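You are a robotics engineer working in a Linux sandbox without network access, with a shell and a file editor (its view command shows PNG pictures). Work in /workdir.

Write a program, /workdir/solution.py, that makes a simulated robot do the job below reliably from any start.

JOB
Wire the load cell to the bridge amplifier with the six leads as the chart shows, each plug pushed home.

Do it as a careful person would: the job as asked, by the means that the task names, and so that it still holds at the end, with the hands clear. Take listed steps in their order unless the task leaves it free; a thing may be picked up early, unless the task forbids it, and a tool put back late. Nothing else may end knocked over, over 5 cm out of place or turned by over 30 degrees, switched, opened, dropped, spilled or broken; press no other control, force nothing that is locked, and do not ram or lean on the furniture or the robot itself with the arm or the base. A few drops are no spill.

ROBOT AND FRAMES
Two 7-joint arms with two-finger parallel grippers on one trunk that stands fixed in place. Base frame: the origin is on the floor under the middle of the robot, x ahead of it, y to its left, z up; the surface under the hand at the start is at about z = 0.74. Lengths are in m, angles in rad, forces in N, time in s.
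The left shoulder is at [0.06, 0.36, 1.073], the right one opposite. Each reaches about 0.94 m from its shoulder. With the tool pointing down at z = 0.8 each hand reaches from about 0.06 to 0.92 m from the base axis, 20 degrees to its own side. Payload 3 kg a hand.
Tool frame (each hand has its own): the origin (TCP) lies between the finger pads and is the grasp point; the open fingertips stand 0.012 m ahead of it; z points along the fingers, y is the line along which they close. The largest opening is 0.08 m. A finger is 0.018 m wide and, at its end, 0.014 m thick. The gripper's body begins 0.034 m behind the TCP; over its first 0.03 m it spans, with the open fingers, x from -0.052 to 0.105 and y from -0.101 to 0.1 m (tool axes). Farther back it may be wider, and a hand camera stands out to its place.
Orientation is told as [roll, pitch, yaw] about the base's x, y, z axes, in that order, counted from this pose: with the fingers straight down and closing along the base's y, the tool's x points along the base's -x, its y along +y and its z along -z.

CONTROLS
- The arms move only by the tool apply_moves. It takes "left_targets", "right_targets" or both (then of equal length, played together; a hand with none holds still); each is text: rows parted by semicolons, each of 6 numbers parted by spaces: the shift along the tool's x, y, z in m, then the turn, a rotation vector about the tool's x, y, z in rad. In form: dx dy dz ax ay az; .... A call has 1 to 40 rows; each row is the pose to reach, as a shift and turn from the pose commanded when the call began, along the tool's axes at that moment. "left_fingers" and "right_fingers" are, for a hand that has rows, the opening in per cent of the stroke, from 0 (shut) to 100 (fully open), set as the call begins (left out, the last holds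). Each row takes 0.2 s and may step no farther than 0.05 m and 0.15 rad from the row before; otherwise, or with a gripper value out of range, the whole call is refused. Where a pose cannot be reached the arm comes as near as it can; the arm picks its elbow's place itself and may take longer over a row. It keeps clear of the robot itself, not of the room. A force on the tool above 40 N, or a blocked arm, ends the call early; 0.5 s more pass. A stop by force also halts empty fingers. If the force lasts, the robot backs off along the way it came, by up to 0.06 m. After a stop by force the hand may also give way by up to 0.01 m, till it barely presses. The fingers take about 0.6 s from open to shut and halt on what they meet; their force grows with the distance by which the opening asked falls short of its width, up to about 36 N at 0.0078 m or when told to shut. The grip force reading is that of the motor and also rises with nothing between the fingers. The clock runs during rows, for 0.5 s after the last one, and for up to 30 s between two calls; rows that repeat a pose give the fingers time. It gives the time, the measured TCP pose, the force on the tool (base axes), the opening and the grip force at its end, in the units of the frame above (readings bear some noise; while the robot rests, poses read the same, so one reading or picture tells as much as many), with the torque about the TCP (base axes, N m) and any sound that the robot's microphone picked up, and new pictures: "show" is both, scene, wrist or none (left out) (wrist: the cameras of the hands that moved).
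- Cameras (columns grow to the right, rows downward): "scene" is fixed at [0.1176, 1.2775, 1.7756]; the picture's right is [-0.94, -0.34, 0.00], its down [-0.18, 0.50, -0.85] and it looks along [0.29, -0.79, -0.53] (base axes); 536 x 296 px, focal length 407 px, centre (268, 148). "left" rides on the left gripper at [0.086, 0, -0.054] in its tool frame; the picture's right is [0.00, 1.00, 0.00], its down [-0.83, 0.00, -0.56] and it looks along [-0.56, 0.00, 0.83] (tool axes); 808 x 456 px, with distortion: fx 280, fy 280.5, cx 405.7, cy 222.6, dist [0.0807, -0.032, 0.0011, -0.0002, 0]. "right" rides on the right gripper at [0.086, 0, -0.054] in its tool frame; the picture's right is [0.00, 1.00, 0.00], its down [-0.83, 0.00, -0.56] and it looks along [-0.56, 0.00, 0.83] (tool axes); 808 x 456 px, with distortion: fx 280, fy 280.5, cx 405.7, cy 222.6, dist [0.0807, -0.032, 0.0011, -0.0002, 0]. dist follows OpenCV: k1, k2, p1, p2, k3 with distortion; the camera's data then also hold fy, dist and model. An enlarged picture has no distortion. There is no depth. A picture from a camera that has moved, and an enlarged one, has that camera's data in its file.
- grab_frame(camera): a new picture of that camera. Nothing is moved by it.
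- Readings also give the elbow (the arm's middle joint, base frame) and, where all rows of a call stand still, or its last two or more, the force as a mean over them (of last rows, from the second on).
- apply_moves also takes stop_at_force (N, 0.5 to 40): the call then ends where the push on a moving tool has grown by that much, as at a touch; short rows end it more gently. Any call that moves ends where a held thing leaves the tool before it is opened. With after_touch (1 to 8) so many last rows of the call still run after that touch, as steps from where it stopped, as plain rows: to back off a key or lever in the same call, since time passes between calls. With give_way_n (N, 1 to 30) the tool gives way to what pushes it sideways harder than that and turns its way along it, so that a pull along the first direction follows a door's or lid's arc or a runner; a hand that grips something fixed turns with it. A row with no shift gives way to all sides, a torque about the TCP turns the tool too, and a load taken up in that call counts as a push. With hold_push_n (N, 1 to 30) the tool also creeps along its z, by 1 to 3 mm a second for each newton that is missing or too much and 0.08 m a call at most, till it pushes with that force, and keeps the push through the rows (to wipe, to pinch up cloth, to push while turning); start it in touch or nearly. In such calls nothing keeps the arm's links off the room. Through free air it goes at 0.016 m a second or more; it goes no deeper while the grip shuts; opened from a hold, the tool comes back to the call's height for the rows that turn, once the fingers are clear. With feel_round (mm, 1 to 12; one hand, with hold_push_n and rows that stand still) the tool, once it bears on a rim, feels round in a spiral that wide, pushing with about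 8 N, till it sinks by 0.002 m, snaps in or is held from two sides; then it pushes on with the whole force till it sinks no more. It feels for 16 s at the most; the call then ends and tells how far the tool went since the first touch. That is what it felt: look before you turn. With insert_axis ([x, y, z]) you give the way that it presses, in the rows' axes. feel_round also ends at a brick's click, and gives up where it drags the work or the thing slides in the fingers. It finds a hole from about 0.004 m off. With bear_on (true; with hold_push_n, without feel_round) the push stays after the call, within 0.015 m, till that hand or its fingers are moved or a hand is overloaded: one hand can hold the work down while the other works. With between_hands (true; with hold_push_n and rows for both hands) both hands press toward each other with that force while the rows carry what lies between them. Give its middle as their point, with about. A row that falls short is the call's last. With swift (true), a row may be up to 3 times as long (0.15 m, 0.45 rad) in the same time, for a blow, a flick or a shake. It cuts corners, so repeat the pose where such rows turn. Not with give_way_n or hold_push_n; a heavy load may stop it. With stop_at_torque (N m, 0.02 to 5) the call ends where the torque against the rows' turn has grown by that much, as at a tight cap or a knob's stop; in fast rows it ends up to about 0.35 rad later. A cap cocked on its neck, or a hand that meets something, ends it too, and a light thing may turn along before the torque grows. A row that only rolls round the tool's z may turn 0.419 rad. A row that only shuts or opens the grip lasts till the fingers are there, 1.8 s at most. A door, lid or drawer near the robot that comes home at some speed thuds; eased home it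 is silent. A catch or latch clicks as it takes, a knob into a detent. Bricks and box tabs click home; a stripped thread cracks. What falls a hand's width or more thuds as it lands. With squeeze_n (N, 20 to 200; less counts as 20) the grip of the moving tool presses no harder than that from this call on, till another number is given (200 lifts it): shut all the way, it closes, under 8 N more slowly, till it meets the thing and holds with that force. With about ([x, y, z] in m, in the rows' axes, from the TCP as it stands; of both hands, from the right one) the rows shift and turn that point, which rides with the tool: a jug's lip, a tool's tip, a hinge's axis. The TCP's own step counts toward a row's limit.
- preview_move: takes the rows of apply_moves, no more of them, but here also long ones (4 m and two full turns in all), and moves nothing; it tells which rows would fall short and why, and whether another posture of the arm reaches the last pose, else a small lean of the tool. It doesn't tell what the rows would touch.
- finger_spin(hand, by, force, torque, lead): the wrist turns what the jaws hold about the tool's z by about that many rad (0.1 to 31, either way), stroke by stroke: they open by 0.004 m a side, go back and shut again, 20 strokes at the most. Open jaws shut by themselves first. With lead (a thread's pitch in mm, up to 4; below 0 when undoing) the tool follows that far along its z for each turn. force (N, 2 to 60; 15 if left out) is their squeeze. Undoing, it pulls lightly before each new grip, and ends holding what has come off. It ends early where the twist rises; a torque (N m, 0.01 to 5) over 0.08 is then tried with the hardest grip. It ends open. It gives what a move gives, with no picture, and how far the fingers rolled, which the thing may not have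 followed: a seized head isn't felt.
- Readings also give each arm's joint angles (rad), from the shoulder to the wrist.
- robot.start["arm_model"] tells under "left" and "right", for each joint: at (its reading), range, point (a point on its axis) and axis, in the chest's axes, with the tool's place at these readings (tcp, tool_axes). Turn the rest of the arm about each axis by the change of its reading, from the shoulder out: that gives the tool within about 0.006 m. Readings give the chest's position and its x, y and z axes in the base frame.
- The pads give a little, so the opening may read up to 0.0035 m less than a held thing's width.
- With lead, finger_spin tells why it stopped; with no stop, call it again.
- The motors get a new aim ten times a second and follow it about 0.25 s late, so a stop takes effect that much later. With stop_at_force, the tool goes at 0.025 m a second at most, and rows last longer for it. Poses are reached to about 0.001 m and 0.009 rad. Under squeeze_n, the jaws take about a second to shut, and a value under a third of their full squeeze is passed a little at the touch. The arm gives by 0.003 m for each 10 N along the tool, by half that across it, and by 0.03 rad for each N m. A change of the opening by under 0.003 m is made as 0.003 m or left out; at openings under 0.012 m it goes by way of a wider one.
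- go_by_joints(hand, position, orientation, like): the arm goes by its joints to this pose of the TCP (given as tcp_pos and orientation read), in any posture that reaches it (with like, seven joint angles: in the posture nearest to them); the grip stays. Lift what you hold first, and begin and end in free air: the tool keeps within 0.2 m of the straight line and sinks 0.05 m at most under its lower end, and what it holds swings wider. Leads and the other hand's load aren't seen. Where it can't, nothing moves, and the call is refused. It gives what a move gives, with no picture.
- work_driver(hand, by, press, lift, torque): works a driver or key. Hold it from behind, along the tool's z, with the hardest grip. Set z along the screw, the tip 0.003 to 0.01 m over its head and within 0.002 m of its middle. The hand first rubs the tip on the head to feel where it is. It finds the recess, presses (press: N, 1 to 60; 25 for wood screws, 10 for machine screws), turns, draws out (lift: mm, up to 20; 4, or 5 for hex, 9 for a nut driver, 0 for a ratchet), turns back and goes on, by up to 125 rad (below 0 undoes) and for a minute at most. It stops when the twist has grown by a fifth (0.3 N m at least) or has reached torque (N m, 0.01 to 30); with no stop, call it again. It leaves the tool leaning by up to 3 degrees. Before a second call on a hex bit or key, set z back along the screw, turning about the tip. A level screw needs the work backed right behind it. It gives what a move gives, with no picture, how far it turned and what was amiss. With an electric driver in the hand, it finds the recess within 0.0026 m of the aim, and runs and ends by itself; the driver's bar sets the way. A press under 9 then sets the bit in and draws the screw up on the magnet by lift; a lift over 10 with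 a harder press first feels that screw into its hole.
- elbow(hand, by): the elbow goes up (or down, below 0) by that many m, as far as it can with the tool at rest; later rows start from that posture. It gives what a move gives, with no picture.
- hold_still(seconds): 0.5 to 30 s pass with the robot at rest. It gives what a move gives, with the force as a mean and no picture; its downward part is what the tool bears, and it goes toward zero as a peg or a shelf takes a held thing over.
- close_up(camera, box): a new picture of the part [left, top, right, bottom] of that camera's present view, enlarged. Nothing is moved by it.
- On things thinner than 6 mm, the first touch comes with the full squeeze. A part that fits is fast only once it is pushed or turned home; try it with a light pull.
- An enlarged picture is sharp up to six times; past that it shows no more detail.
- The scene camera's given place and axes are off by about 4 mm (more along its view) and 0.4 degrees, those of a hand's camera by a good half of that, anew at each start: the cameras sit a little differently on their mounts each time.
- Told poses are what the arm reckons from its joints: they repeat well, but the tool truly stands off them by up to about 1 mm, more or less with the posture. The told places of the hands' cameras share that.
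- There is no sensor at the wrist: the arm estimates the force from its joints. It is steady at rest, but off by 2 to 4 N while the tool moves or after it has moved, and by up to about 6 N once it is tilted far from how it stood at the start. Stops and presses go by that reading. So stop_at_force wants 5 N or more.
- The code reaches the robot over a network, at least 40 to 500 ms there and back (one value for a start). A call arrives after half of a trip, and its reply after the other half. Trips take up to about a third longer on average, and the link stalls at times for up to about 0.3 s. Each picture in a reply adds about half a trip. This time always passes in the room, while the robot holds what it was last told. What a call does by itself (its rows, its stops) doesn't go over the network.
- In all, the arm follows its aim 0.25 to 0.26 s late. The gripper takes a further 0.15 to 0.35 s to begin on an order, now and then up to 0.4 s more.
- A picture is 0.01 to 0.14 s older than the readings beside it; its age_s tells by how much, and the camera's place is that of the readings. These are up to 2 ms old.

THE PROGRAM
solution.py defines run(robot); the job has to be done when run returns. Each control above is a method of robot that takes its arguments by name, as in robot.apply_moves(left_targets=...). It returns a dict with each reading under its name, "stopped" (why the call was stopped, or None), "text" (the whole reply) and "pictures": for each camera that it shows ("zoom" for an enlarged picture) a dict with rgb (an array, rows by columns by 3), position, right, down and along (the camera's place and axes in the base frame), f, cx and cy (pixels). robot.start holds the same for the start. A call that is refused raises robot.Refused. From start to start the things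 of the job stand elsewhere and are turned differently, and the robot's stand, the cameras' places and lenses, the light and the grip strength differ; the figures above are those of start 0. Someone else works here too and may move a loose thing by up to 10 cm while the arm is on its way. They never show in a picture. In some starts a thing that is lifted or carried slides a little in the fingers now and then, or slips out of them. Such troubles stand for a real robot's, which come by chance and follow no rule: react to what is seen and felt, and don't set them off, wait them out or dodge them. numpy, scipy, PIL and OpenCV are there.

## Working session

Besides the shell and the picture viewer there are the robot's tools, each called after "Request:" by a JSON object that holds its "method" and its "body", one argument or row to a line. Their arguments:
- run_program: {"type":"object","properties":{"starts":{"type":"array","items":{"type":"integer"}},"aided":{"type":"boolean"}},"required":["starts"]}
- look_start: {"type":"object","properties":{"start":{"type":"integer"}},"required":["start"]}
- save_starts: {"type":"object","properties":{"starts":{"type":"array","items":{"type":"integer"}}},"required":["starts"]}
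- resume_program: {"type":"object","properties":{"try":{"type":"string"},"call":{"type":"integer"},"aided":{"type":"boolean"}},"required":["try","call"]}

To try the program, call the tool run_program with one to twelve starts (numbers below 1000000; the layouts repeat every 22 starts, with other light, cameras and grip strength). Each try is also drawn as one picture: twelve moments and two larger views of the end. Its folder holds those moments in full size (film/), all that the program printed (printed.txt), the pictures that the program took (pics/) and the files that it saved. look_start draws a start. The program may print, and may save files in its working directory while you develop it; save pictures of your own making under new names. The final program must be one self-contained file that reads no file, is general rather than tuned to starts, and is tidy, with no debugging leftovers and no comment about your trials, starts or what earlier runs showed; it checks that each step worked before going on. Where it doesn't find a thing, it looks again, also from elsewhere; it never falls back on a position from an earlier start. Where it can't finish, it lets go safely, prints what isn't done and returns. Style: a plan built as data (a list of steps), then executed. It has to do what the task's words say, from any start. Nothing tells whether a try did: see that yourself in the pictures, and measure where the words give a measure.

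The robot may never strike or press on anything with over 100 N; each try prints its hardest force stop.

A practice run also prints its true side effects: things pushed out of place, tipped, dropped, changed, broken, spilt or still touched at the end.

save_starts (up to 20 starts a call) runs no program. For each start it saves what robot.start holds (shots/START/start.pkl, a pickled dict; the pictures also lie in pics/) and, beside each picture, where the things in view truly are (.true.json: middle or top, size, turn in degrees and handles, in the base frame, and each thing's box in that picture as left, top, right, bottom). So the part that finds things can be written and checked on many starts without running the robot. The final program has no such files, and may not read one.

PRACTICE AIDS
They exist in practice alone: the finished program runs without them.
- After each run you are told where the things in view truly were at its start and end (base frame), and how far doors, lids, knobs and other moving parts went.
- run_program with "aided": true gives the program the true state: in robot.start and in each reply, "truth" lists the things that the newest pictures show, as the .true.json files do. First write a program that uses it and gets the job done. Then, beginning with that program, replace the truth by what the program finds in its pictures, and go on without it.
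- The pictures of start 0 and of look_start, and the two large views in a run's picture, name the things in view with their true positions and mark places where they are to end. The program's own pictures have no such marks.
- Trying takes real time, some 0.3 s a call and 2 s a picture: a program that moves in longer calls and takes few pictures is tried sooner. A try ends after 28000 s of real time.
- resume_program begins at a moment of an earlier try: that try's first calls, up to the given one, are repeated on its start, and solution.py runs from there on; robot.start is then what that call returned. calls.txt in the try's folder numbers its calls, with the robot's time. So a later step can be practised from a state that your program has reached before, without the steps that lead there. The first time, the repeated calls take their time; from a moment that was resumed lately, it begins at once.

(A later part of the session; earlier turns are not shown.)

```bash
cd /workdir && cat mk.sh final.py && cat src/10_head.py src/20_picture.py
```

```text
#!/bin/sh
# dev build: src + optional experiment + logging tail
cd /workdir; cat src/*.py $1 devtail.py > solution.py; python -m py_compile solution.py
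import glob,re,ast
s=''.join(open(f).read() for f in sorted(glob.glob('/workdir/src/*.py')))
s=''.join(l for l in s.splitlines(True) if not re.match(r'\s*(log\(|trace\b|if known and .*: log\()',l))
s=s.replace('''            except Setback as trouble:
                if self.hands.holds''','''            except Setback:
                if self.hands.holds''')
s=re.sub(r'\n{4,}','\n\n\n',s).rstrip()+'\n'
assert not re.search(r'(?<![.\w])log\(',s)
t=ast.parse(s)
for n in ast.walk(t):
    names=[n.name] if isinstance(n,(ast.FunctionDef,ast.ClassDef)) else [(a.asname or a.name) for a in n.names] if isinstance(n,(ast.Import,ast.ImportFrom)) else [n.id] if isinstance(n,ast.Name) and isinstance(n.ctx,ast.Store) else []
    for k in names:
        if len(re.findall(r'\b'+k+r'\b',s))<2: print('unused',k)
open('/workdir/solution.py','w').write(s);print(len(s.splitlines()),'lines; longest',max(map(len,s.splitlines())))
"""Wire the load cell to the bridge amplifier with the six leads of the hook-up chart."""

from dataclasses import dataclass, replace

import cv2
import numpy as np
from scipy import ndimage
from scipy.optimize import least_squares
from scipy.sparse.csgraph import shortest_path
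from scipy.spatial.transform import Rotation

# The hook-up chart (load cell socket, lead, amplifier socket) and the panels' labels from left to right.
CHART = [("1", "red", "EXC+"), ("2", "blue", "SEN+"), ("3", "green", "SIG+"),
         ("4", "white", "SIG-"), ("5", "yellow", "SEN-"), ("6", "black", "EXC-")]
LABELS = {"cell": ["1", "2", "3", "4", "5", "6"],
          "amplifier": ["EXC+", "EXC-", "SEN+", "SEN-", "SIG+", "SIG-"]}
COLOURS = [colour for _, colour, _ in CHART]

# Sizes of the things, in m.
BENCH = 0.74
BOX_WIDTH, BOX_DEPTH = 0.236, 0.10
BOX_HEIGHT = {"cell": 0.083, "amplifier": 0.107}
SOCKET_PITCH, SOCKET_HEIGHT, SOCKET_RADIUS = 0.037, 0.040, 0.0093
PIN, BODY, SLEEVE = 0.013, 0.030, 0.008
PLUG_RADIUS, CORD_LENGTH = 0.006, 0.45

HANDS = ("left", "right")
UP = np.array([0.0, 0.0, 1.0])
FINGERS_DOWN = np.diag([-1.0, 1.0, -1.0])
CAMERA_MOUNT = np.array([0.0857, 0.0, -0.0547])
CAMERA_AXES = np.array([[0.0, 1.0, 0.0], [-0.8268, 0.0, -0.5624], [-0.5624, 0.0, 0.8268]])
STROKE = 0.08
rad = np.radians


def unit(v):
    return np.asarray(v, float) / np.linalg.norm(v)


def heading(yaw):
    return np.array([np.cos(yaw), np.sin(yaw), 0.0])


def wrap(angle):
    return (angle + np.pi) % (2 * np.pi) - np.pi


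def attitude(yaw, tilt=0.0, roll=0.0):
    """Tool axes with the camera trailing the heading `yaw` and the fingers swung ahead by `tilt`."""
    return Rotation.from_euler("yxz", [-tilt, roll, yaw]).as_matrix() @ FINGERS_DOWN


# ---------------------------------------------------------------- pictures

class Picture:
    """A camera picture with the geometry that ties it to the base frame."""

    def __init__(self, data, error=np.zeros(6), tool=np.eye(3)):
        """`error` is the camera's shift and turn on its mount, along the axes `tool`."""
        self.rgb = np.asarray(data["rgb"], np.float32)
        self.axes = Rotation.from_rotvec(tool @ error[3:]).apply([data["right"], data["down"], data["along"]])
        self.position = np.asarray(data["position"], float) + tool @ error[:3]
        self.hidden = np.zeros(self.rgb.shape[:2], np.uint8)
        self.f = np.array([data["f"], data.get("fy") or data["f"]], float)
        self.centre = np.array([data["cx"], data["cy"]], float)
        self.dist = np.zeros(5) if data.get("dist") is None else np.asarray(data["dist"], float)
        self.size = np.array(self.rgb.shape[1::-1])

    def pixels(self, points):
        """Pixel of each point; points that the lens cannot see fall far outside the picture."""
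        local = (np.asarray(points, float) - self.position) @ self.axes.T
        depth = np.maximum(local[..., 2], 1e-4)
        x, y = local[..., 0] / depth, local[..., 1] / depth
        r2 = x * x + y * y
        if self.dist.any():
            k1, k2, p1, p2, k3 = self.dist
            gain = 1 + r2 * (k1 + r2 * (k2 + r2 * k3))
            x, y = (x * gain + 2 * p1 * x * y + p2 * (r2 + 2 * x * x),
                    y * gain + p1 * (r2 + 2 * y * y) + 2 * p2 * x * y)
        return np.where((r2 < 3.0)[..., None], np.stack([x, y], -1) * self.f + self.centre, -1e4)

    def slide(self, points, origin, normal):
        """The points moved along their lines of sight into a plane."""
        sight = np.asarray(points, float) - self.position
        return self.position + sight * ((origin - self.position) @ normal / (sight @ normal))[..., None]

    def shows(self, points, margin=1):
        pixels = self.pixels(points)
        return ((pixels >= margin) & (pixels <= self.size - 1 - margin)).all(-1)

    def sample(self, points, layer=None):
        """Colours (or values of `layer`) at a two-dimensional array of points; 0 outside the picture."""
        return cv2.remap(self.rgb if layer is None else layer, self.pixels(points).astype(np.float32),
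                         None, cv2.INTER_LINEAR)

    def hide(self, corners):
        """Mark what lies behind the convex body with these corners as not seen."""
        blend = np.linspace(0, 1, 9)[:, None, None, None]
        pixels = self.pixels(corners[:, None] * blend + corners[None, :] * (1 - blend)).reshape(-1, 2)
        pixels = pixels[pixels[:, 0] > -9e3]
        if len(pixels) > 2:
            cv2.fillConvexPoly(self.hidden, cv2.convexHull(pixels.round().astype(np.int32)), 1)


def corners(low, high):
    return np.array([[x, y, z] for x in (low[0], high[0]) for y in (low[1], high[1]) for z in (low[2], high[2])])


def tool_pose(data):
    """Place and axes of the tool whose camera took this (not enlarged) picture."""
    axes = np.array([data["right"], data["down"], data["along"]]).T @ CAMERA_AXES
    return np.asarray(data["position"]) - axes @ CAMERA_MOUNT, axes


def mount_error(data, opening):
    """How a hand camera sits on its mount, from where it sees the edges of the finger pads."""
    picture, (place, axes) = Picture(data), tool_pose(data)
    shade = np.log(cv2.GaussianBlur(picture.rgb.mean(-1), (0, 0), 0.7) + 10)
    offsets = np.arange(-21, 21.1, 0.25)
    shifts = np.stack(np.meshgrid(offsets, offsets), -1).reshape(-1, 1, 2)
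    run = np.linspace(0.001, 0.013, 20)[:, None]
    marks, seen = [], []
    for side in (1, -1):
        corner = np.array([0.009, side * (opening / 2 + 0.0093), -0.0056])
        edges = np.r_[corner + run * [0, 0, 1], corner - [0, side * 0.001, 0] - run * [1, 0, 0]]
        finger, pad = (cv2.remap(shade, (picture.pixels(place + (edges + [0, side * d, 0]) @ axes.T) + shifts)
                                 .astype(np.float32), None, cv2.INTER_LINEAR) for d in (0.0007, -0.0007))
        score = np.sqrt((finger - pad).reshape(len(shifts), 2, -1).mean(-1).clip(0).prod(-1))
        marks.append(place + axes @ corner)
        seen.append(picture.pixels(marks[-1]) + np.average(shifts[:, 0], 0, (score - 0.85 * score.max()).clip(1e-12)))

    def residuals(error):
        return np.r_[(Picture(data, error, axes).pixels(marks) - seen).ravel() / 0.25, error[:3] / 0.002, error[3:] / 0.004]

    return least_squares(residuals, np.zeros(6), x_scale=0.001).x


def peaks(score, least, spacing):
    """Row and column of the local maxima over `least`, the highest first."""
    top = cv2.dilate(score, np.ones((spacing, spacing), np.uint8))
    found = np.argwhere((score >= top) & (score > least))
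    return found[np.argsort(-score[found[:, 0], found[:, 1]])]
```

```bash
cd /workdir && cat src/30_box.py src/40_leads.py
```

```text
# ---------------------------------------------------------------- the two instruments

SOCKET_OFFSETS = (2.5 - np.arange(6)) * SOCKET_PITCH


@dataclass
class Box:
    """An instrument, placed by the middle of its socket row; `yaw` is the heading into its panel.

    `rings` counts the sockets by which it was placed, and `filled` holds those in which a plug may stand.
    """
    name: str
    middle: np.ndarray
    yaw: float
    slope: float = 0.0
    rings: int = 0
    filled: frozenset = frozenset()

    @property
    def inward(self):
        return heading(self.yaw)

    @property
    def leftward(self):
        return heading(self.yaw + np.pi / 2)

    def at(self, inward, leftward, height):
        """A point given from the foot of the panel's middle."""
        foot = np.array([self.middle[0], self.middle[1], BENCH])
        return foot + inward * self.inward + leftward * self.leftward + height * UP

    def world(self, points):
        return self.at(0, 0, 0) + np.asarray(points) @ np.array([self.inward, self.leftward, UP])

    def local(self, points):
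        return (np.asarray(points) - self.at(0, 0, 0)) @ np.array([self.inward, self.leftward, UP]).T

    def sockets(self):
        return self.middle + SOCKET_OFFSETS[:, None] * (self.leftward + self.slope * UP)

    def blocks(self):
        """Low and high corners, in the box's frame, of the blocks that it is made of."""
        case = ([0, -BOX_WIDTH / 2, 0], [BOX_DEPTH, BOX_WIDTH / 2, BOX_HEIGHT[self.name]])
        plugs = [np.array([[-BODY - SLEEVE, -0.007, -0.007], [0, 0.007, 0.006]]) + [0, SOCKET_OFFSETS[index], SOCKET_HEIGHT]
                 for index in self.filled]
        if self.name == "cell":
            return np.array([case, ([0.037, -0.06, 0], [0.063, 0.09, 0.12]), ([0.02, -0.075, 0], [0.08, -0.013, 0.122]), *plugs])
        return np.array([case, ([-0.013, -0.104, 0.074], [0, -0.082, 0.098]), *plugs])

    def distance(self, points):
        local = self.local(points)
        return np.min([np.linalg.norm(np.maximum(low - local, local - high).clip(0), axis=-1) for low, high in self.blocks()], 0)


def socket_template(name, step):
    offsets = np.arange(-0.012, 0.01201, step)
    radius = np.hypot(*np.meshgrid(offsets, offsets))
    disc, panel = (1.0, 0.25) if name == "cell" else (0.5, 1.0)
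    shade = np.select([radius < 0.0023, radius < SOCKET_RADIUS - 0.0008, radius < SOCKET_RADIUS], [0.2, disc, 0.15], panel)
    return cv2.GaussianBlur(shade.astype(np.float32), (0, 0), 1.0)


def find_box(picture, name):
    """Search a picture for a whole row of six sockets of this instrument."""
    step, level = 0.001, np.array([0, 0, BENCH + SOCKET_HEIGHT])
    template = socket_template(name, step)
    ys, zs = np.arange(-0.6, 0.6, step), level[2] + np.arange(-0.024, 0.0241, step)
    spots = []
    for x in np.arange(0.60, 0.98, 0.015):
        grid = np.stack(np.broadcast_arrays(x, ys[None, :], zs[:, None]), -1)
        strip = picture.sample(grid)
        score = cv2.matchTemplate(strip[..., :2].mean(-1), template, cv2.TM_CCOEFF_NORMED)
        for row, column in peaks(score, 0.55, 15):
            patch = strip[row:row + len(template), column:column + len(template)]
            panel = np.median(patch[:, [0, -1]].reshape(-1, 3), axis=0)
            if patch.sum(-1).min() > 0 and (panel[2] > 1.4 * panel[0]) == (name == "cell"):
                spot = grid[row + len(template) // 2, column + len(template) // 2]
                spots.append([*picture.slide(spot, level, UP), score[row, column]])
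    if len(spots) < 6:
        return None
    spots = np.array(spots)
    apart = np.linalg.norm(spots[:, None, :3] - spots[None, :, :3], axis=-1)
    spots = spots[~((apart < 0.012) & (spots[None, :, 3] > spots[:, None, 3])).any(1)]
    best, best_score = None, 3.0
    for first in spots[:, :3]:
        for last in spots[:, :3]:
            span = first - last
            if abs(np.linalg.norm(span) / (5 * SOCKET_PITCH) - 1) > 0.09 or span[1] < 1.5 * abs(span[0]):
                continue
            miss = np.linalg.norm(np.linspace(first, last, 6)[:, None] - spots[None, :, :3], axis=-1)
            score = np.where(miss < 0.004, spots[:, 3], 0).max(1).sum()
            if score > best_score:
                scale = 5 * SOCKET_PITCH / np.linalg.norm(span)
                middle = picture.position + ((first + last) / 2 - picture.position) * scale
                best, best_score = Box(name, middle, np.arctan2(-span[0], span[1])), score
    return best


def vacant(picture, box, index):
    """Whether the picture plainly shows this socket with no plug in it."""
    socket, offsets = box.sockets()[index], np.arange(-9, 10) * 0.001
    patch = picture.sample(socket + offsets[None, :, None] * box.leftward + offsets[:, None, None] * UP)
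    likeness = cv2.matchTemplate(patch[..., :2].mean(-1), socket_template(box.name, 0.001)[5:-5, 5:-5], cv2.TM_CCOEFF_NORMED).max()
    hidden = unit(picture.slide(socket - BODY * box.inward, socket, box.inward) - socket)
    beside = np.cross(hidden, box.inward)
    panel = picture.sample(socket + np.array([[0.011 * hidden, 0.013 * hidden], [0.0125 * beside, -0.0125 * beside]]))
    return likeness - np.ptp(np.log(panel.mean(1) + 8), axis=0).max() > 0.42


def find_ring(picture, box, guess, reach):
    """Middle of the socket ring near `guess` on the panel, or None; a plug may hide a part of it."""
    step = 0.00025
    offsets = np.arange(-reach - 0.012, reach + 0.012, step)
    grid = guess + offsets[None, :, None] * box.leftward + offsets[:, None, None] * UP
    if not picture.shows(guess + 0.011 * np.array([box.leftward, -box.leftward, UP, -UP])).all():
        return None
    colour = np.log(cv2.GaussianBlur(picture.sample(grid), (0, 0), 1.2) + 8)
    panel = colour[..., 2] - colour[..., 0] if box.name == "cell" else colour.mean(-1)
    slope = np.stack(np.gradient(panel)[::-1], -1)
    slope /= np.linalg.norm(slope, axis=-1, keepdims=True) + 0.02
    span = np.arange(-44, 45) * step
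    outward = np.stack(np.meshgrid(span, span), -1)
    radius = np.linalg.norm(outward, axis=-1, keepdims=True) + 1e-9
    weight = np.exp(-0.5 * ((radius - SOCKET_RADIUS) / 0.0003) ** 2)
    score = cv2.matchTemplate(slope.astype(np.float32), (outward / radius * weight / weight.sum()).astype(np.float32),
                              cv2.TM_CCORR)
    if score.max() < 0.3:
        return None
    row, column = ndimage.center_of_mass(np.maximum(score - 0.85 * score.max(), 0))
    return guess + (offsets[44] + column * step) * box.leftward + (offsets[44] + row * step) * UP


def fit_box(box, picture, reach=0.006):
    """The box's place fitted to the socket rings that the picture shows near it, or None."""
    rings = {index: ring for index, socket in enumerate(box.sockets()) if (ring := find_ring(picture, box, socket, reach)) is not None}
    if len(rings) < 3:
        return None

    def misses(x):
        sockets = Box(box.name, x[:3], x[3], x[4]).sockets()
        return np.array([np.cross(unit(ring - picture.position), sockets[index] - picture.position) for index, ring in rings.items()])

    def residuals(x):
        return np.r_[misses(x).ravel() / 0.0002, (x[2] - BENCH - SOCKET_HEIGHT) / 0.001, x[4] / 0.003]

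    x = least_squares(residuals, np.r_[box.middle, box.yaw, box.slope], loss="soft_l1", x_scale=0.001).x
    fitting = int((np.linalg.norm(misses(x), axis=1) < 0.001).sum())
    return Box(box.name, x[:3], x[3], x[4], fitting) if fitting >= 3 else None


# ---------------------------------------------------------------- leads on the bench

# Brightness, red over green and blue over green of each lead, as logarithms of its ratio to the mat.
TINTS = {"red": (-0.45, 1.1, 0.0), "blue": (-0.5, -0.3, 0.58), "green": (-0.45, -0.6, -0.43),
         "white": (0.45, 0.13, 0.06), "yellow": (-0.2, 0.3, -1.05), "black": (-1.0, 0.11, 0.05)}


@dataclass
class Plug:
    """A plug lying on the bench: the middle of its body and the heading of its pin."""
    colour: str
    centre: np.ndarray
    yaw: float
    score: float

    def at(self, ahead):
        return self.centre + ahead * heading(self.yaw)


def distinct(plugs):
    """The plugs from the plainest on, without those that were found twice."""
    kept = []
    for plug in sorted(plugs, key=lambda plug: -plug.score):
        if all(min(np.linalg.norm(plug.centre - other.at(d)) for d in (-0.02, -0.01, 0, 0.01)) > 0.009 for other in kept):
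            kept.append(plug)
    return kept


def colour_shares(rgb, mat):
    """For each lead, how much of its colour (0 to 1) the pixels have."""
    ratio = np.log(rgb + 4) - np.log(mat + 4)
    weight = np.array([0.5, 1.0, 1.0], np.float32)
    tint = np.stack([ratio.mean(-1), ratio[..., 0] - ratio[..., 1], ratio[..., 2] - ratio[..., 1]], -1) * weight
    known = np.array(list(TINTS.values()), np.float32) * weight
    length = np.linalg.norm(known, axis=1)
    along = tint @ (known.T / length)
    across = np.sqrt(((tint ** 2).sum(-1, keepdims=True) - along ** 2).clip(0))
    share = np.where((along == along.max(-1, keepdims=True)) & (across < 0.7 * along + 0.05), along / length, 0)
    shares = dict(zip(TINTS, np.moveaxis(share, -1, 0)))
    shares["black"] = (shares["black"] - 0.25) / 0.65
    return {colour: np.ascontiguousarray(share.clip(0, 1), np.float32) for colour, share in shares.items()}


def wider_than(mask, cells):
    disc = cv2.getStructuringElement(cv2.MORPH_ELLIPSE, (cells, cells))
    return cv2.morphologyEx(mask.astype(np.uint8), cv2.MORPH_OPEN, disc) > 0


class Plan:
    """A picture redrawn as a plan of a part of the bench, split into the colours of the leads."""

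    def __init__(self, picture, centre, reach, step):
        self.eye, self.step = picture.position, step
        self.origin = np.asarray(centre[:2]) - reach
        counts = np.round(np.broadcast_to(2 * np.asarray(reach) / step, 2)).astype(int)
        x, y = (self.origin[i] + step * np.arange(counts[i]) for i in (0, 1))
        self.grid = np.stack(np.broadcast_arrays(x[:, None], y[None, :], BENCH + PLUG_RADIUS), -1)
        self.rgb = picture.sample(self.grid)
        self.seen = picture.sample(self.grid, (1 - picture.hidden).astype(np.float32)) > 0.99
        self.slant = np.linalg.norm(self.grid[..., :2] - self.eye[:2], axis=-1) / (self.eye[2] - BENCH)
        self.seen &= self.slant < 1.6
        mat, bulky = self.background()
        self.seen &= ~bulky
        self.shares = {colour: share * self.seen for colour, share in colour_shares(self.rgb, mat).items()}

    def background(self):
        """The colour that the bare mat has all over the plan, and where things bulkier than a lead cover it."""
        stride = max(1, round(0.003 / self.step))
        size = self.rgb.shape[1::-1]
        coarse = cv2.resize(self.rgb, None, fx=1 / stride, fy=1 / stride, interpolation=cv2.INTER_AREA)
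        seen, outward = (cv2.resize(layer.astype(np.float32), coarse.shape[1::-1], interpolation=cv2.INTER_AREA)
                         for layer in (self.seen, np.hypot(self.grid[..., 0] - 0.55, self.grid[..., 1])))
        seen = seen > 0.99
        central = seen & (outward < outward[seen].min(initial=1) + 0.3)
        ratio = np.log(coarse + 4) - np.log(np.median(coarse[central], axis=0) + 4 if central.any() else 1)
        bare = seen & (np.ptp(ratio, axis=-1) < 0.09) & (abs(ratio.mean(-1)) < 0.7)
        nearest = ndimage.distance_transform_edt(~bare, return_distances=False, return_indices=True)
        smooth = cv2.medianBlur(coarse[tuple(nearest)].astype(np.uint8), 15).astype(np.float32)
        bulky = ndimage.binary_propagation(wider_than(~bare, 13), mask=wider_than(~bare, 7))
        return cv2.resize(smooth, size), cv2.resize(bulky.astype(np.uint8), size) > 0

    def sample(self, layer, points):
        cells = (np.asarray(points)[..., :2] - self.origin) / self.step
        return ndimage.map_coordinates(layer, np.moveaxis(cells, -1, 0), order=1, output=np.float32)

    def outline_score(self, colour, poses):
        """How well the outline of a plug's body fits the colour at each pose (x, y, yaw)."""
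        poses = np.atleast_2d(poses)
        ahead = np.stack([np.cos(poses[:, 2]), np.sin(poses[:, 2])], -1)[:, None]
        aside = ahead[..., ::-1] * [-1, 1]
        lean = (poses[:, None, :2] - self.eye[:2]) / (self.eye[2] - BENCH - PLUG_RADIUS)
        lean_ahead, lean_aside = ((lean * axis).sum(-1, keepdims=True) for axis in (ahead, aside))
        stretch = np.hypot(1, lean_aside)
        flank = PLUG_RADIUS * (stretch * aside + lean_ahead * lean_aside / stretch * ahead)
        run = np.linspace(-0.4, 0.4, 9)[:, None] * BODY * ahead
        arc = np.linspace(-0.8, 0.8, 4)[:, None]
        cap = BODY / 2 * ahead + PLUG_RADIUS * (np.sin(arc) * aside + np.cos(arc) * np.sign(lean_ahead) * lean)
        edge = np.concatenate([run + flank, run - flank, cap, -cap[:, [0, 3, 0, 3]]], 1) + poses[:, None, :2]
        out = np.concatenate([np.repeat(way, n, 1) for way, n in ((aside, 9), (-aside, 9), (ahead, 4), (-ahead, 4))], 1)
        gaps = np.array([0.6, 1.3])[:, None, None, None] * (0.001 + self.step)
        inside, outside, beyond = (self.sample(self.shares[colour], edge + way * out).mean(0)
                                   for way in (-gaps, gaps, gaps + 2.5 * PLUG_RADIUS))
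        sides, past_twin = ((inside - other)[:, :18].reshape(-1, 2, 9).mean(2) for other in (outside, beyond))
        ends = (inside - outside)[:, 18:].mean(1)
        weaker = np.maximum(sides.min(1), 0.8 * np.minimum(past_twin.min(1), ends))    # the other plug may lie alongside
        return 0.525 * weaker + 0.175 * sides.max(1) + 0.3 * ends

    def best_outline(self, colour, poses):
        nudges = np.stack(np.meshgrid(*[[-1, 0, 1]] * 3), -1).reshape(-1, 3) * [0.001, 0.001, 0.06]
        for scale in (1, 1, 0.5, 0.5, 0.25, 0.25, 0.12):
            scores = self.outline_score(colour, poses)
            x, y, yaw = poses[scores.argmax()]
            poses = np.array([x, y, yaw]) + scale * nudges
        return Plug(colour, np.array([x, y, BENCH + PLUG_RADIUS]) + 0.0005 * heading(yaw), wrap(yaw), scores.max())

    def tail(self, colour, centre, yaw):
        """How plainly a sleeve and a cord leave the body towards `yaw`."""
        run = np.linspace(0.004, 0.034, 16)[:, None, None]
        bend = np.linspace(-12, 12, 25)[:, None] * run ** 2
        points = centre + (BODY / 2 + run) * heading(yaw) + bend * heading(yaw + np.pi / 2)
        return (self.sample(self.shares[colour], points).sum(0) / self.sample(self.seen, points).sum(0).clip(7)).max()

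    def plugs(self, colour):
        """The plugs of this colour that the plan shows, the plainest first."""
        size = round(0.010 / self.step) | 1
        around = np.stack(np.meshgrid(np.linspace(-0.009, 0.009, 7), [-0.002, 0, 0.002],
                                      np.arange(0, 2 * np.pi, rad(10))), -1).reshape(-1, 3)
        ahead, aside, yaw = around.T
        around = np.stack([ahead * np.cos(yaw) - aside * np.sin(yaw), ahead * np.sin(yaw) + aside * np.cos(yaw), yaw], -1)
        found = []
        for row, column in peaks(cv2.blur(self.shares[colour], (size, size)), 0.4, 2 * size + 1)[:40]:
            plug = self.best_outline(colour, around + self.grid[row, column] * [1, 1, 0])
            before, behind = (self.tail(colour, plug.centre, plug.yaw + turn) for turn in (0, np.pi))
            if before > behind:
                plug = self.best_outline(colour, np.array([[*plug.at(d)[:2], plug.yaw + np.pi] for d in np.linspace(-0.005, 0.005, 11)]))
            if plug.score > 0.25 and max(before, behind) > 0.15:
                found.append(plug)
        return distinct(found)


class Survey:
    """What several plans of the whole bench show together."""

    def __init__(self, plans):
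        self.plans, self.grid, self.step, self.sample = plans, plans[0].grid, plans[0].step, plans[0].sample
        best = np.argmin([np.where(plan.seen, plan.slant, np.inf) for plan in plans], 0)
        self.seen = np.any([plan.seen for plan in plans], 0)
        self.shares = {colour: np.choose(best, [plan.shares[colour] for plan in plans]) for colour in COLOURS}

    def plugs(self, colour):
        return distinct([plug for plan in self.plans for plug in plan.plugs(colour)])

    def clutter(self, but=None):
        return np.max([share for colour, share in self.shares.items() if colour != but], 0)

    def cord(self, colour):
        """Points along a lead's cord, and the cord's heading at each."""
        share = cv2.GaussianBlur(self.shares[colour], (0, 0), 0.002 / self.step)
        dx, dy = np.gradient(share)
        (dxx, dxy), dyy = np.gradient(dx), np.gradient(dy, axis=1)
        cells = np.argwhere((share > 0.15) & (share > 0.93 * cv2.dilate(share, np.ones((3, 3), np.uint8))))
        _, picked = np.unique(cells // round(0.007 / self.step), axis=0, return_index=True)
        cells = tuple(cells[picked].T)
        return self.grid[cells], 0.5 * np.arctan2(2 * dxy[cells], dxx[cells] - dyy[cells])


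def along_cord(start, points):
    """The way from `start` to each point by short hops between points."""
    chain = np.r_[[start], points]
    hops = np.linalg.norm(chain[:, None] - chain[None], axis=-1)
    return shortest_path(np.where(hops < 0.022, hops, 0), indices=0)[1:]


def first_fork(points, ways):
    """The way along a cord to where it first meets itself, so that its strands cannot be told apart."""
    for way in np.arange(0.04, CORD_LENGTH, 0.005):
        level = points[abs(ways - way) < 0.006]
        if len(level) and np.linalg.norm(np.ptp(level, axis=0)) > 0.024:
            return way - 0.03
    return CORD_LENGTH
```

```bash
cd /workdir && cat src/50_hands.py src/60_grips.py
```

```text
# ---------------------------------------------------------------- the robot

SIDE = {"left": 1, "right": -1}
OTHER = {"left": "right", "right": "left"}
UPPER_ARM, FOREARM = 0.3266, 0.3928


class Setback(Exception):
    """A step did not work out, and may be tried again."""


def pose(place, yaw=0.0, tilt=0.0, roll=0.0):
    return np.array([*place, yaw, tilt, roll], float)


def shifted(start, shift):
    return start + np.r_[shift, 0, 0, 0]


def camera_pose(place, yaw, tilt):
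    """The tool's pose that brings its camera to a place."""
    return pose(place - attitude(yaw, tilt) @ CAMERA_MOUNT, yaw, tilt)


class Hands:
    """Moves and pictures. A pose is x, y, z, yaw, tilt and roll; the yaw counts the wrist's whole turn."""

    def __init__(self, robot):
        self.robot, self.reply, self.heard = robot, robot.start, ""
        chest = np.array(robot.start["chest position"])
        self.shoulder = {hand: chest + robot.start["arm_model"][hand]["point"][0] for hand in HANDS}
        self.mount = {hand: mount_error(robot.start["pictures"][hand], self.opening(hand)) for hand in HANDS}

    def opening(self, hand):
        return self.reply[hand + "_grip_width"]

    def holds(self, hand):
        return 0.001 < self.opening(hand) < 0.014

    def twisted(self, hand):
        return abs(self.reply[hand + "_joint angles"][2]) > 0.7

    def force(self, hand):
        return np.array(self.reply[hand + "_wrist_force"])

    def bearing(self, hand, place):
        return np.arctan2(*(place[:2] - self.shoulder[hand][:2])[::-1])

    def pose(self, hand):
        place = np.array(self.reply[hand + "_tcp_pos"])
        tilt, roll, yaw = Rotation.from_euler("xyz", self.reply[hand + "_orientation"]).as_euler("yxz")
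        wrist = self.bearing(hand, place) + SIDE[hand] * self.reply[hand + "_joint angles"][6]
        return pose(place, wrist + wrap(yaw - wrist), -tilt, roll)

    def unwound(self, hand, target):
        """The same pose with its yaw counted from the middle of the wrist's range."""
        middle = self.bearing(hand, target) - SIDE[hand] * rad(45)
        return pose(target[:3], middle + wrap(target[3] - middle), *target[4:])

    def span(self, hand, target):
        """The line from shoulder to wrist at this pose: its length, and its angle to the fingers."""
        axis = attitude(*target[3:])[:, 2]
        arm = target[:3] - 0.207 * axis - self.shoulder[hand]
        across = np.linalg.norm(np.cross(arm, axis)) - 0.088
        return np.hypot(across, arm @ axis), np.arctan2(across, arm @ axis)

    def slack(self, hand, target):
        """How far the arm is from being stretched out at this pose."""
        return UPPER_ARM + FOREARM - self.span(hand, target)[0]

    def wrist_play(self, hand, target):
        """How much farther the wrist could bend back at this pose."""
        length, angle = self.span(hand, target)
        cosine = (length ** 2 + FOREARM ** 2 - UPPER_ARM ** 2) / (2 * length * FOREARM)
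        return angle - np.arccos(min(cosine, 1)) + 0.365

    @staticmethod
    def rows(start, poses):
        axes = attitude(*start[3:])
        steps = [np.r_[(p[:3] - start[:3]) @ axes, Rotation.from_matrix(axes.T @ attitude(*p[3:])).as_rotvec()] for p in poses]
        return "; ".join(" ".join(f"{value:.5f}" for value in step) for step in steps)

    @staticmethod
    def path(start, waypoints, speed):
        poses = []
        for first, last in zip([start, *waypoints], waypoints):
            count = max(np.linalg.norm(last[:3] - first[:3]) / (0.2 * speed), np.linalg.norm(last[3:] - first[3:]) / 0.13, 1)
            poses.extend(np.linspace(first, last, int(np.ceil(count)) + 1)[1:])
        return poses

    def call(self, control, **arguments):
        self.reply = getattr(self.robot, control)(**arguments)
        self.heard += "".join(line for line in self.reply["text"].splitlines() if line.startswith("heard"))

    def move_both(self, routes, speed=0.22, opening=None, **options):
        """Take each hand through its waypoints; tells whether nothing stopped them."""
        starts = {hand: self.pose(hand) for hand in routes}
        paths = {hand: self.path(starts[hand], route or [starts[hand]], speed) for hand, route in routes.items()}
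        count = max(map(len, paths.values()))
        for first in range(0, count, 40):
            for hand, path in paths.items():
                poses = (path + [path[-1]] * (count - len(path)))[first:first + 40]
                options[hand + "_targets"] = self.rows(starts[hand], poses)
                starts[hand] = poses[-1]
                if opening is not None:
                    options[hand + "_fingers"] = 100 * opening / STROKE
            self.call("apply_moves", **options)
            if self.reply["stopped"]:
                return False
        return True

    def move(self, hand, *waypoints, **options):
        return self.move_both({hand: waypoints}, **options)

    def crowded(self, hand, *waypoints):
        """Whether the other arm is in the way of this move."""
        return "other arm" in self.robot.preview_move(**{hand + "_targets": self.rows(self.pose(hand), waypoints)})["text"]

    def untwist(self, hand, target):
        """Go to a pose through free air and arrive in the posture that the arm began in, if there is such a way."""
        try:
            self.call("go_by_joints", hand=hand, position=target[:3].tolist(), orientation=[0.0, -float(target[4]), float(target[3])],
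                      like=self.robot.start[hand + "_joint angles"])
        except self.robot.Refused:
            log("refused", hand, target, self.reply[hand + "_joint angles"])
            return False
        return True

    def picture(self, hand, around=None):
        """A picture by this hand's camera, enlarged to the points `around` if there are any."""
        if around is None:
            data = self.robot.grab_frame(camera=hand)["pictures"][hand]
        else:
            data = self.robot.close_up(camera=hand, box=self.frame(hand, around))["pictures"]["zoom"]
        place, axes = self.pose(hand)[:3], attitude(*self.pose(hand)[3:])
        picture = Picture({**data, "position": place + axes @ CAMERA_MOUNT}, self.mount[hand], axes)
        for side in (1, -1):
            finger = np.r_[corners([-0.01, -0.001, -0.006], [0.01, 0.016, 0.012]), corners([-0.012, 0, -0.04], [0.012, 0.028, -0.02])]
            picture.hide(place + (finger + [0, self.opening(hand) / 2, 0]) * [1, side, 1] @ axes.T)
        return picture

    def frame(self, hand, points):
        """The box round these points in the present view of a hand's camera."""
        place, axes = self.pose(hand)[:3], attitude(*self.pose(hand)[3:])
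        right, down, along = CAMERA_AXES @ axes.T
        view = Picture({**self.robot.start["pictures"][hand], "position": place + axes @ CAMERA_MOUNT,
                        "right": right, "down": down, "along": along})
        pixels = view.pixels(points)
        pixels = pixels[pixels[:, 0] > -9e3].clip(0, view.size - 1)
        return [int(value) for value in (*pixels.min(0), *pixels.max(0))]


# ---------------------------------------------------------------- where the hand can take hold

TILT = rad(30)              # leans the gripper's body away from the panels
GRIP_BEHIND = 0.009         # from the middle of a plug's body back to the tool's origin
GRIP_HEIGHT = 0.0101        # from a gripped plug's axis up to the tool's origin
TRAVEL = BENCH + 0.14       # height at which a hand clears the instruments
HOIST = BENCH + 0.52        # height at which a lead that is held by one plug hangs free
OVERHANG = 0.05             # how far a cord stands out from the fingers before it hangs down
RIGHTMOST = -0.47           # keeps a low hand away from the oven
PARKED = {hand: pose([0.52, 0.47 * SIDE[hand], 1.10]) for hand in HANDS}

# Where the tool touches an instrument to lean it (in the instrument's frame), and its yaw and tilt there.
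TIPPING_HOLDS = {("cell", 1): ((0.021, 0.012, 0.107), 0.0, rad(45)),
                 ("cell", -1): ((0.0765, 0.007, 0.113), rad(20), rad(33)),
                 ("amplifier", 1): ((-0.015, -0.015, 0.097), 0.0, rad(45))}


def cloud(low, high):
    axes = [np.linspace(a, b, int((b - a) / 0.012) + 2) for a, b in zip(low, high)]
    return np.stack(np.meshgrid(*axes), -1).reshape(-1, 3)


# Fingers, slide rail, body, connector, camera and flange of a hand, in its tool frame.
HAND = np.concatenate([cloud([-0.01, -0.026, -0.034], [0.01, 0.026, 0.0]), cloud([-0.02, -0.1, -0.05], [0.02, 0.1, -0.034]),
                       cloud([-0.03, -0.103, -0.12], [0.03, 0.103, -0.06]), cloud([-0.052, -0.016, -0.08], [-0.03, 0.016, -0.044]),
                       cloud([0.075, -0.016, -0.064], [0.088, 0.016, -0.046]), cloud([0.075, -0.016, -0.08], [0.105, 0.016, -0.064]),
                       cloud([-0.052, -0.03, -0.12], [-0.03, 0.03, -0.09])])


def hand_points(target):
    return target[:3] + HAND @ attitude(*target[3:]).T


@dataclass
class Grip:
    """A way to take hold of a lead. The plug that is meant lies `tail` along the cord, ahead unless `backward`."""
    hand: str
    pose: np.ndarray
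    opening: float
    plug: Plug
    cost: float
    tail: float = 0.0
    backward: bool = False
    skew: float = 0.0


def lowest(tilt):
    """Height of the tool's origin with the fingertips just off the bench."""
    return BENCH + 0.012 * np.cos(tilt) + 0.009 * abs(np.sin(tilt)) + 0.0008


def plug_pose(plug, backward=False, tilt=TILT, skew=0.0):
    place = plug.centre if backward else plug.at(-GRIP_BEHIND)
    return pose([*place[:2], lowest(tilt)], plug.yaw + np.pi * backward + skew, tilt)


def socket_pose(box, index, lie=np.zeros(4)):
    """The tool's pose with its plug home in a socket. `lie` is the plug's shift and pitch against a good grip."""
    axes = attitude(box.yaw, TILT - lie[3]) @ attitude(0, TILT).T
    middle = box.sockets()[index] - BODY / 2 * box.inward
    return pose(middle - axes @ (lie[:3] + [GRIP_BEHIND, 0, -GRIP_HEIGHT]), box.yaw, TILT - lie[3])


def tipping_poses(box, way):
    """Poses in which shut fingers come to an instrument, and lean it backward (1) or forward (-1) on two feet."""
    touch, yaw, tilt = TIPPING_HOLDS[box.name, way]
    pivot = np.array([BOX_DEPTH / 2 + way * 0.041, 0, 0])
    ahead = np.array([way, 0, 0])
    places = [touch - 0.007 * ahead, touch + 0.003 * ahead,
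              pivot + Rotation.from_euler("y", way * rad(12)).apply(touch - pivot) + 0.004 * ahead]
    return [pose(box.world(place), box.yaw + yaw, tilt) for place in places]


def pushing_pose(box, leftward, distance):
    """The pose in which shut fingers, flat on a panel, have pushed one end of the instrument back this far."""
    return pose(box.at(distance - 0.0106, leftward, 0.038), box.yaw - max(distance, 0) / (2 * leftward), rad(41))


def overhung(points, ends):
    """How deep points lie within the ground on which a lead may fall that hangs between these two ends."""
    return CORD_LENGTH + 0.01 - sum(np.linalg.norm(points - end, axis=-1) for end in ends)


def finger_ground(target, inner, opening):
    """The patches of bench on which the fingers come down and close."""
    ahead, aside = np.meshgrid(np.linspace(-0.010, 0.011, 12), np.linspace(inner, opening / 2 + 0.016, 10))
    aside = np.array([aside, -aside])
    return target[:3] + ahead[..., None] * heading(target[3]) + aside[..., None] * heading(target[3] + np.pi / 2)


class Planner:
    """Chooses grips and free spots from a survey. `anchors` tells where the leads that are plugged in are held."""

    def __init__(self, hands, boxes, survey, bench, anchors, tried):
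        self.hands, self.boxes, self.survey, self.bench = hands, boxes, survey, bench
        self.anchors, self.tried = anchors, tried
        self.clutter = survey.clutter()
        self.bodies = wider_than(self.clutter > 0.55, 5)
        self.off_boxes = np.min([box.distance(survey.grid) for box in boxes.values()], 0)
        behind = survey.grid[..., 0] > min(box.middle[0] for box in boxes.values()) + 0.05
        self.off_others = ndimage.distance_transform_edt(bench | ~behind | (self.off_boxes < 0.04)) * survey.step

    def room(self, target):
        """The least gap between a hand at this pose and the things that stand on the bench."""
        points = hand_points(target)
        inside = points.clip(self.survey.grid[0, 0], self.survey.grid[-2, -2])
        return min(self.survey.sample(self.off_others, inside).min() - 0.008, *(box.distance(points).min() for box in self.boxes.values()))

    def strain(self, hand, target):
        """From 0 for an easy pose of the arm to 1 and more for one that it cannot be trusted to reach."""
        twist = abs(wrap(target[3] - self.hands.bearing(hand, target) + SIDE[hand] * rad(45)))
        slack = self.hands.slack(hand, target)
        wrist = target[:3] - 0.1 * attitude(*target[3:])[:, 2]
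        apart = np.linalg.norm((wrist - PARKED[OTHER[hand]][:3])[:2])
        return max((0.09 - slack) / 0.08, (slack - 0.38) / 0.06, (twist - rad(115)) / rad(40),
                   (0.16 - self.hands.wrist_play(hand, target)) / 0.12, (0.30 - apart) / 0.05, 0)

    def litter(self, layer, target, inner, opening):
        """The share of the fingers' ground that is covered; what lies at its outer edge is only nudged aside."""
        covered = self.survey.sample(layer, finger_ground(target, inner, opening)) > 0.35
        return np.average(covered.mean((0, 2)), weights=[1] * 7 + [0.6, 0.3, 0.15])

    def girth(self, colour, target, opening):
        """How much of a lead's colour lies between the open fingers, as a width."""
        ahead, aside = np.meshgrid(np.linspace(-0.011, 0.011, 8), np.linspace(-1, 1, 21) * (opening / 2 + 0.002))
        between = target[:3] + ahead[..., None] * heading(target[3]) + aside[..., None] * heading(target[3] + np.pi / 2)
        return self.survey.sample(self.survey.shares[colour], between).mean() * np.ptp(aside)

    def crossing(self, plug):
        """The leads that lie across a plug or against it."""
        axis = np.linspace(plug.at(-0.016), plug.at(0.026), 22)[:, None]
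        aside = np.array([[1], [-1]]) * heading(plug.yaw + np.pi / 2)
        return [colour for colour, share in self.survey.shares.items()
                if self.survey.sample(share, axis + (0.014 if colour == plug.colour else 0.008) * aside).max() > 0.45]

    def within_cord(self, colour, tail, poses):
        """Whether a lead that is held `tail` from its loose plug reaches these poses from its other end."""
        return colour not in self.anchors or all(
            np.linalg.norm(target[:3] - self.anchors[colour]) < CORD_LENGTH - 1.15 * tail for target in poses)

    def grips(self, target, opening, plug, cost, **kind):
        room = self.room(target)
        if room < 0.004:
            return []
        cost += 100 * max(0.012 - room, 0) + 4 * (self.litter(self.bodies, target, opening / 2 + 0.002, opening) > 0)
        cost += 1.5 * sum(grip.plug.colour == plug.colour and np.linalg.norm((grip.pose - target)[:2]) < 0.012 for grip in self.tried)
        return [Grip(hand, self.hands.unwound(hand, target), opening, plug, cost + self.strain(hand, target), **kind)
                for hand in HANDS if self.strain(hand, target) < 1]

    def plug_grips(self, plug, backward=False):
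        doubt = 25 * max(0.5 - plug.score, 0) + sum(2.5 if colour in self.anchors else 0.6 for colour in self.crossing(plug))
        grips = []
        for tilt in (0.0, rad(25)) if backward else (TILT,):
            for skew, opening in ((0, 0.018), (rad(20), 0.025), (rad(-20), 0.025)):
                target = plug_pose(plug, backward, tilt, skew)
                cost = 30 * self.litter(self.clutter, target, opening / 2, opening) + backward + 2 * abs(skew)
                grips += self.grips(target, opening, plug, cost + doubt, backward=backward, skew=skew)
        return grips

    def cord_grips(self, plug):
        points, yaws = self.survey.cord(plug.colour)
        tails = along_cord(plug.centre, points)
        others, fork, grips = self.survey.clutter(but=plug.colour), first_fork(points, tails), []
        strand = np.percentile([self.girth(plug.colour, pose(point, yaw), 0.016) for point, yaw in zip(points, yaws)] or [1], 30)
        for point, yaw, tail in zip(points, yaws, tails):
            if not (0.04 < tail < 0.33 and self.within_cord(plug.colour, tail, [point + max(tail + 0.04, 0.14) * UP])):
                continue
            nearer = points[np.where(np.linalg.norm(points - point, axis=1) < 0.022, tails, np.inf).argmin()]
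            yaw += np.pi * ((nearer - point) @ heading(yaw) < 0)
            for skew, opening in ((0, 0.016), (rad(35), 0.028), (rad(-35), 0.028)):
                for backward in (False, True):
                    target = pose([*point[:2], lowest(rad(10))], yaw + skew + np.pi * backward, rad(10))
                    litter = self.litter(others, target, 0, opening) + self.litter(self.clutter, target, opening / 2, opening)
                    doubled = max(self.girth(plug.colour, target, opening) * np.cos(skew) / strand - 1.3, 0)
                    cost = 1.5 + 30 * litter + 8 * doubled + 5 * tail + abs(skew) / 2 + 2.5 * (tail > fork)
                    grips += self.grips(target, opening, plug, cost, tail=tail, backward=backward)
        return grips

    def any_grips(self, plug):
        return self.plug_grips(plug) + self.plug_grips(plug, backward=True) + self.cord_grips(plug)

    def curl(self, plug, other):
        """To which side of a plug (1 is left) the bend in its cord brings the lead's other plug."""
        points, _ = self.survey.cord(plug.colour)
        halfway = points[abs(along_cord(plug.centre, points) - 0.235) < 0.015]
        bend = halfway.mean(0) if len(halfway) else plug.at(-0.22)
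        return 1 if np.cross(plug.centre - bend, other.centre - bend)[2] > 0 else -1

    def pinning(self, plugs):
        """Name of the instrument under which the cord between these two plugs vanishes, or None."""
        points, _ = self.survey.cord(plugs[0].colour)
        traced = np.isfinite([along_cord(plug.centre, points) for plug in plugs])
        gaps = {name: box.distance(points[traced.any(0)]).min(initial=1) for name, box in self.boxes.items()}
        name = min(gaps, key=gaps.get)
        stretched = np.linalg.norm(plugs[0].centre - plugs[1].centre) > 0.8 * CORD_LENGTH
        return name if gaps[name] < 0.03 and not traced.all(0).any() and not stretched else None

    def drawing_out(self, grip, other, box):
        """Poses from and to which a pinned lead is drawn till it is stretched, and one from which to put it down."""
        start = shifted(grip.pose, 0.02 * UP)

        def best(origin, places, scores):
            for index in np.argsort(-scores)[:np.isfinite(scores).sum()]:
                end = pose([*places[index, :2], start[2]], *start[3:])
                if end[0] > 0.36 and end[1] < 0.6 and self.passable(grip.hand, np.linspace(origin, end, 9)[2:]):
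                    return end
            raise Setback(f"there is no room to draw out the {other.colour} lead")

        ways = np.array([heading(yaw) for yaw in np.arange(0, 2 * np.pi, rad(3))])
        end = best(start, other.centre + (0.42 - grip.tail) * ways, ways @ (heading(other.yaw) - box.inward))
        places = np.concatenate([other.centre + (length - grip.tail) * ways for length in (0.42, 0.38, 0.34, 0.3, 0.26)])
        plugs = places + grip.plug.centre - grip.pose[:3]
        inland = self.survey.sample(ndimage.distance_transform_edt(self.bench) * self.survey.step, plugs) > 0.07
        scores = self.survey.sample(self.space(other.colour), plugs).clip(0, 0.05) - 0.3 * np.linalg.norm(places - end[:3], axis=1)
        return start, end, best(end, places, np.where(inland, scores, -np.inf))

    def space(self, colour):
        """How far each place of the bench is from anything but this lead."""
        return ndimage.distance_transform_edt(self.bench & (cv2.blur(self.survey.clutter(but=colour), (3, 3)) < 0.25)) * self.survey.step

    def landings(self, colour, side, near, anchor, drapes=()):
        """Bare places where a plug of this lead may be laid, away from the `drapes`, the best first.

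        The plug points ahead or to the `side` to which its cord curls. The cord is to reach `anchor` without crossing it.
        """
        space = self.space(colour)
        spots = self.survey.grid[::8, ::8].reshape(-1, 3)
        away = np.linalg.norm(spots - near, axis=1)
        base = (-0.02 * away - 0.01 * (away < 0.03) - (0.14 - self.survey.sample(self.off_boxes, spots)).clip(0)
                - (0.42 - spots[:, 0]).clip(0) - (spots[:, 0] - 0.68).clip(0) - 0.15 * (abs(spots[:, 1]) - 0.2).clip(0))
        for ends in drapes:
            base -= (overhung(spots, ends) + 0.04).clip(0) + 0.05 * away / len(drapes)
        found = []
        for yaw in side * rad([58, 32, 0]):
            score = base + np.min([self.survey.sample(space, spots + d * heading(yaw)) for d in (-0.015, 0.015)], 0).clip(0, 0.06)
            if anchor is not None:
                run = (anchor - spots + 0.1 * heading(yaw)) * [1, 1, 0]
                length = np.linalg.norm(run, axis=1)
                beside = 0.1 * side * np.cross(run, heading(yaw))[:, 2] / length
                score -= (length - 0.27).clip(0) + 0.5 * (0.06 - beside).clip(0)
            found += [Plug(colour, spots[i], yaw, score[i]) for i in np.argsort(-score)[:150]]
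        for plug in found:
            plug.score -= 0.02 * any(self.hands.wrist_play(hand, plug_pose(plug)) < 0.1 for hand in HANDS)
        return sorted(found, key=lambda plug: -plug.score)

    def passable(self, hand, poses):
        return all(self.strain(hand, target) < 1 and (target[2] > TRAVEL or self.room(target) > 0.01) for target in poses)

    def laying_out(self, grip, side, anchor):
        """Poses that let the free plug of a lead, held by its other plug, touch down and tip over on a bare place."""
        for plug in self.landings(grip.plug.colour, side, grip.plug.centre, anchor):
            over = pose([*(plug.at(0.04) + OVERHANG * heading(0))[:2], HOIST], 0, TILT)
            poses = [over, shifted(over, -0.13 * heading(plug.yaw) - 0.15 * UP)]
            if self.passable(grip.hand, poses):
                log("landing", plug)
                return poses
        raise Setback(f"there is no room to lay out the {grip.plug.colour} lead")

    def laying_down(self, grip, yaw, side, drapes=()):
        """Poses that lay the plug that a grip is meant for on a bare place, for a hand now turned to `yaw`; or None."""
        colour, overhang = grip.plug.colour, min(grip.tail, OVERHANG)
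        for plug in self.landings(colour, side, grip.plug.centre, self.anchors.get(colour), drapes):
            for outward in plug.yaw + (rad([90, -90]) if grip.tail > 0.14 else np.zeros(1)):
                place = plug.at(0.03 * (grip.tail > 0.08)) - overhang * heading(outward)
                over = self.hands.unwound(grip.hand, pose([*place[:2], BENCH + grip.tail + 0.04],
                                                          outward + np.pi * grip.backward, grip.pose[4]))
                down = shifted(over, (overhang - grip.tail) * heading(plug.yaw) + (lowest(over[4]) + 0.002 - over[2]) * UP)
                if (abs(over[3] - yaw) < rad(190) and self.within_cord(colour, grip.tail, [over, down])
                        and self.passable(grip.hand, [over, down])):
                    log("landing", plug)
                    return over, down
        return None
```

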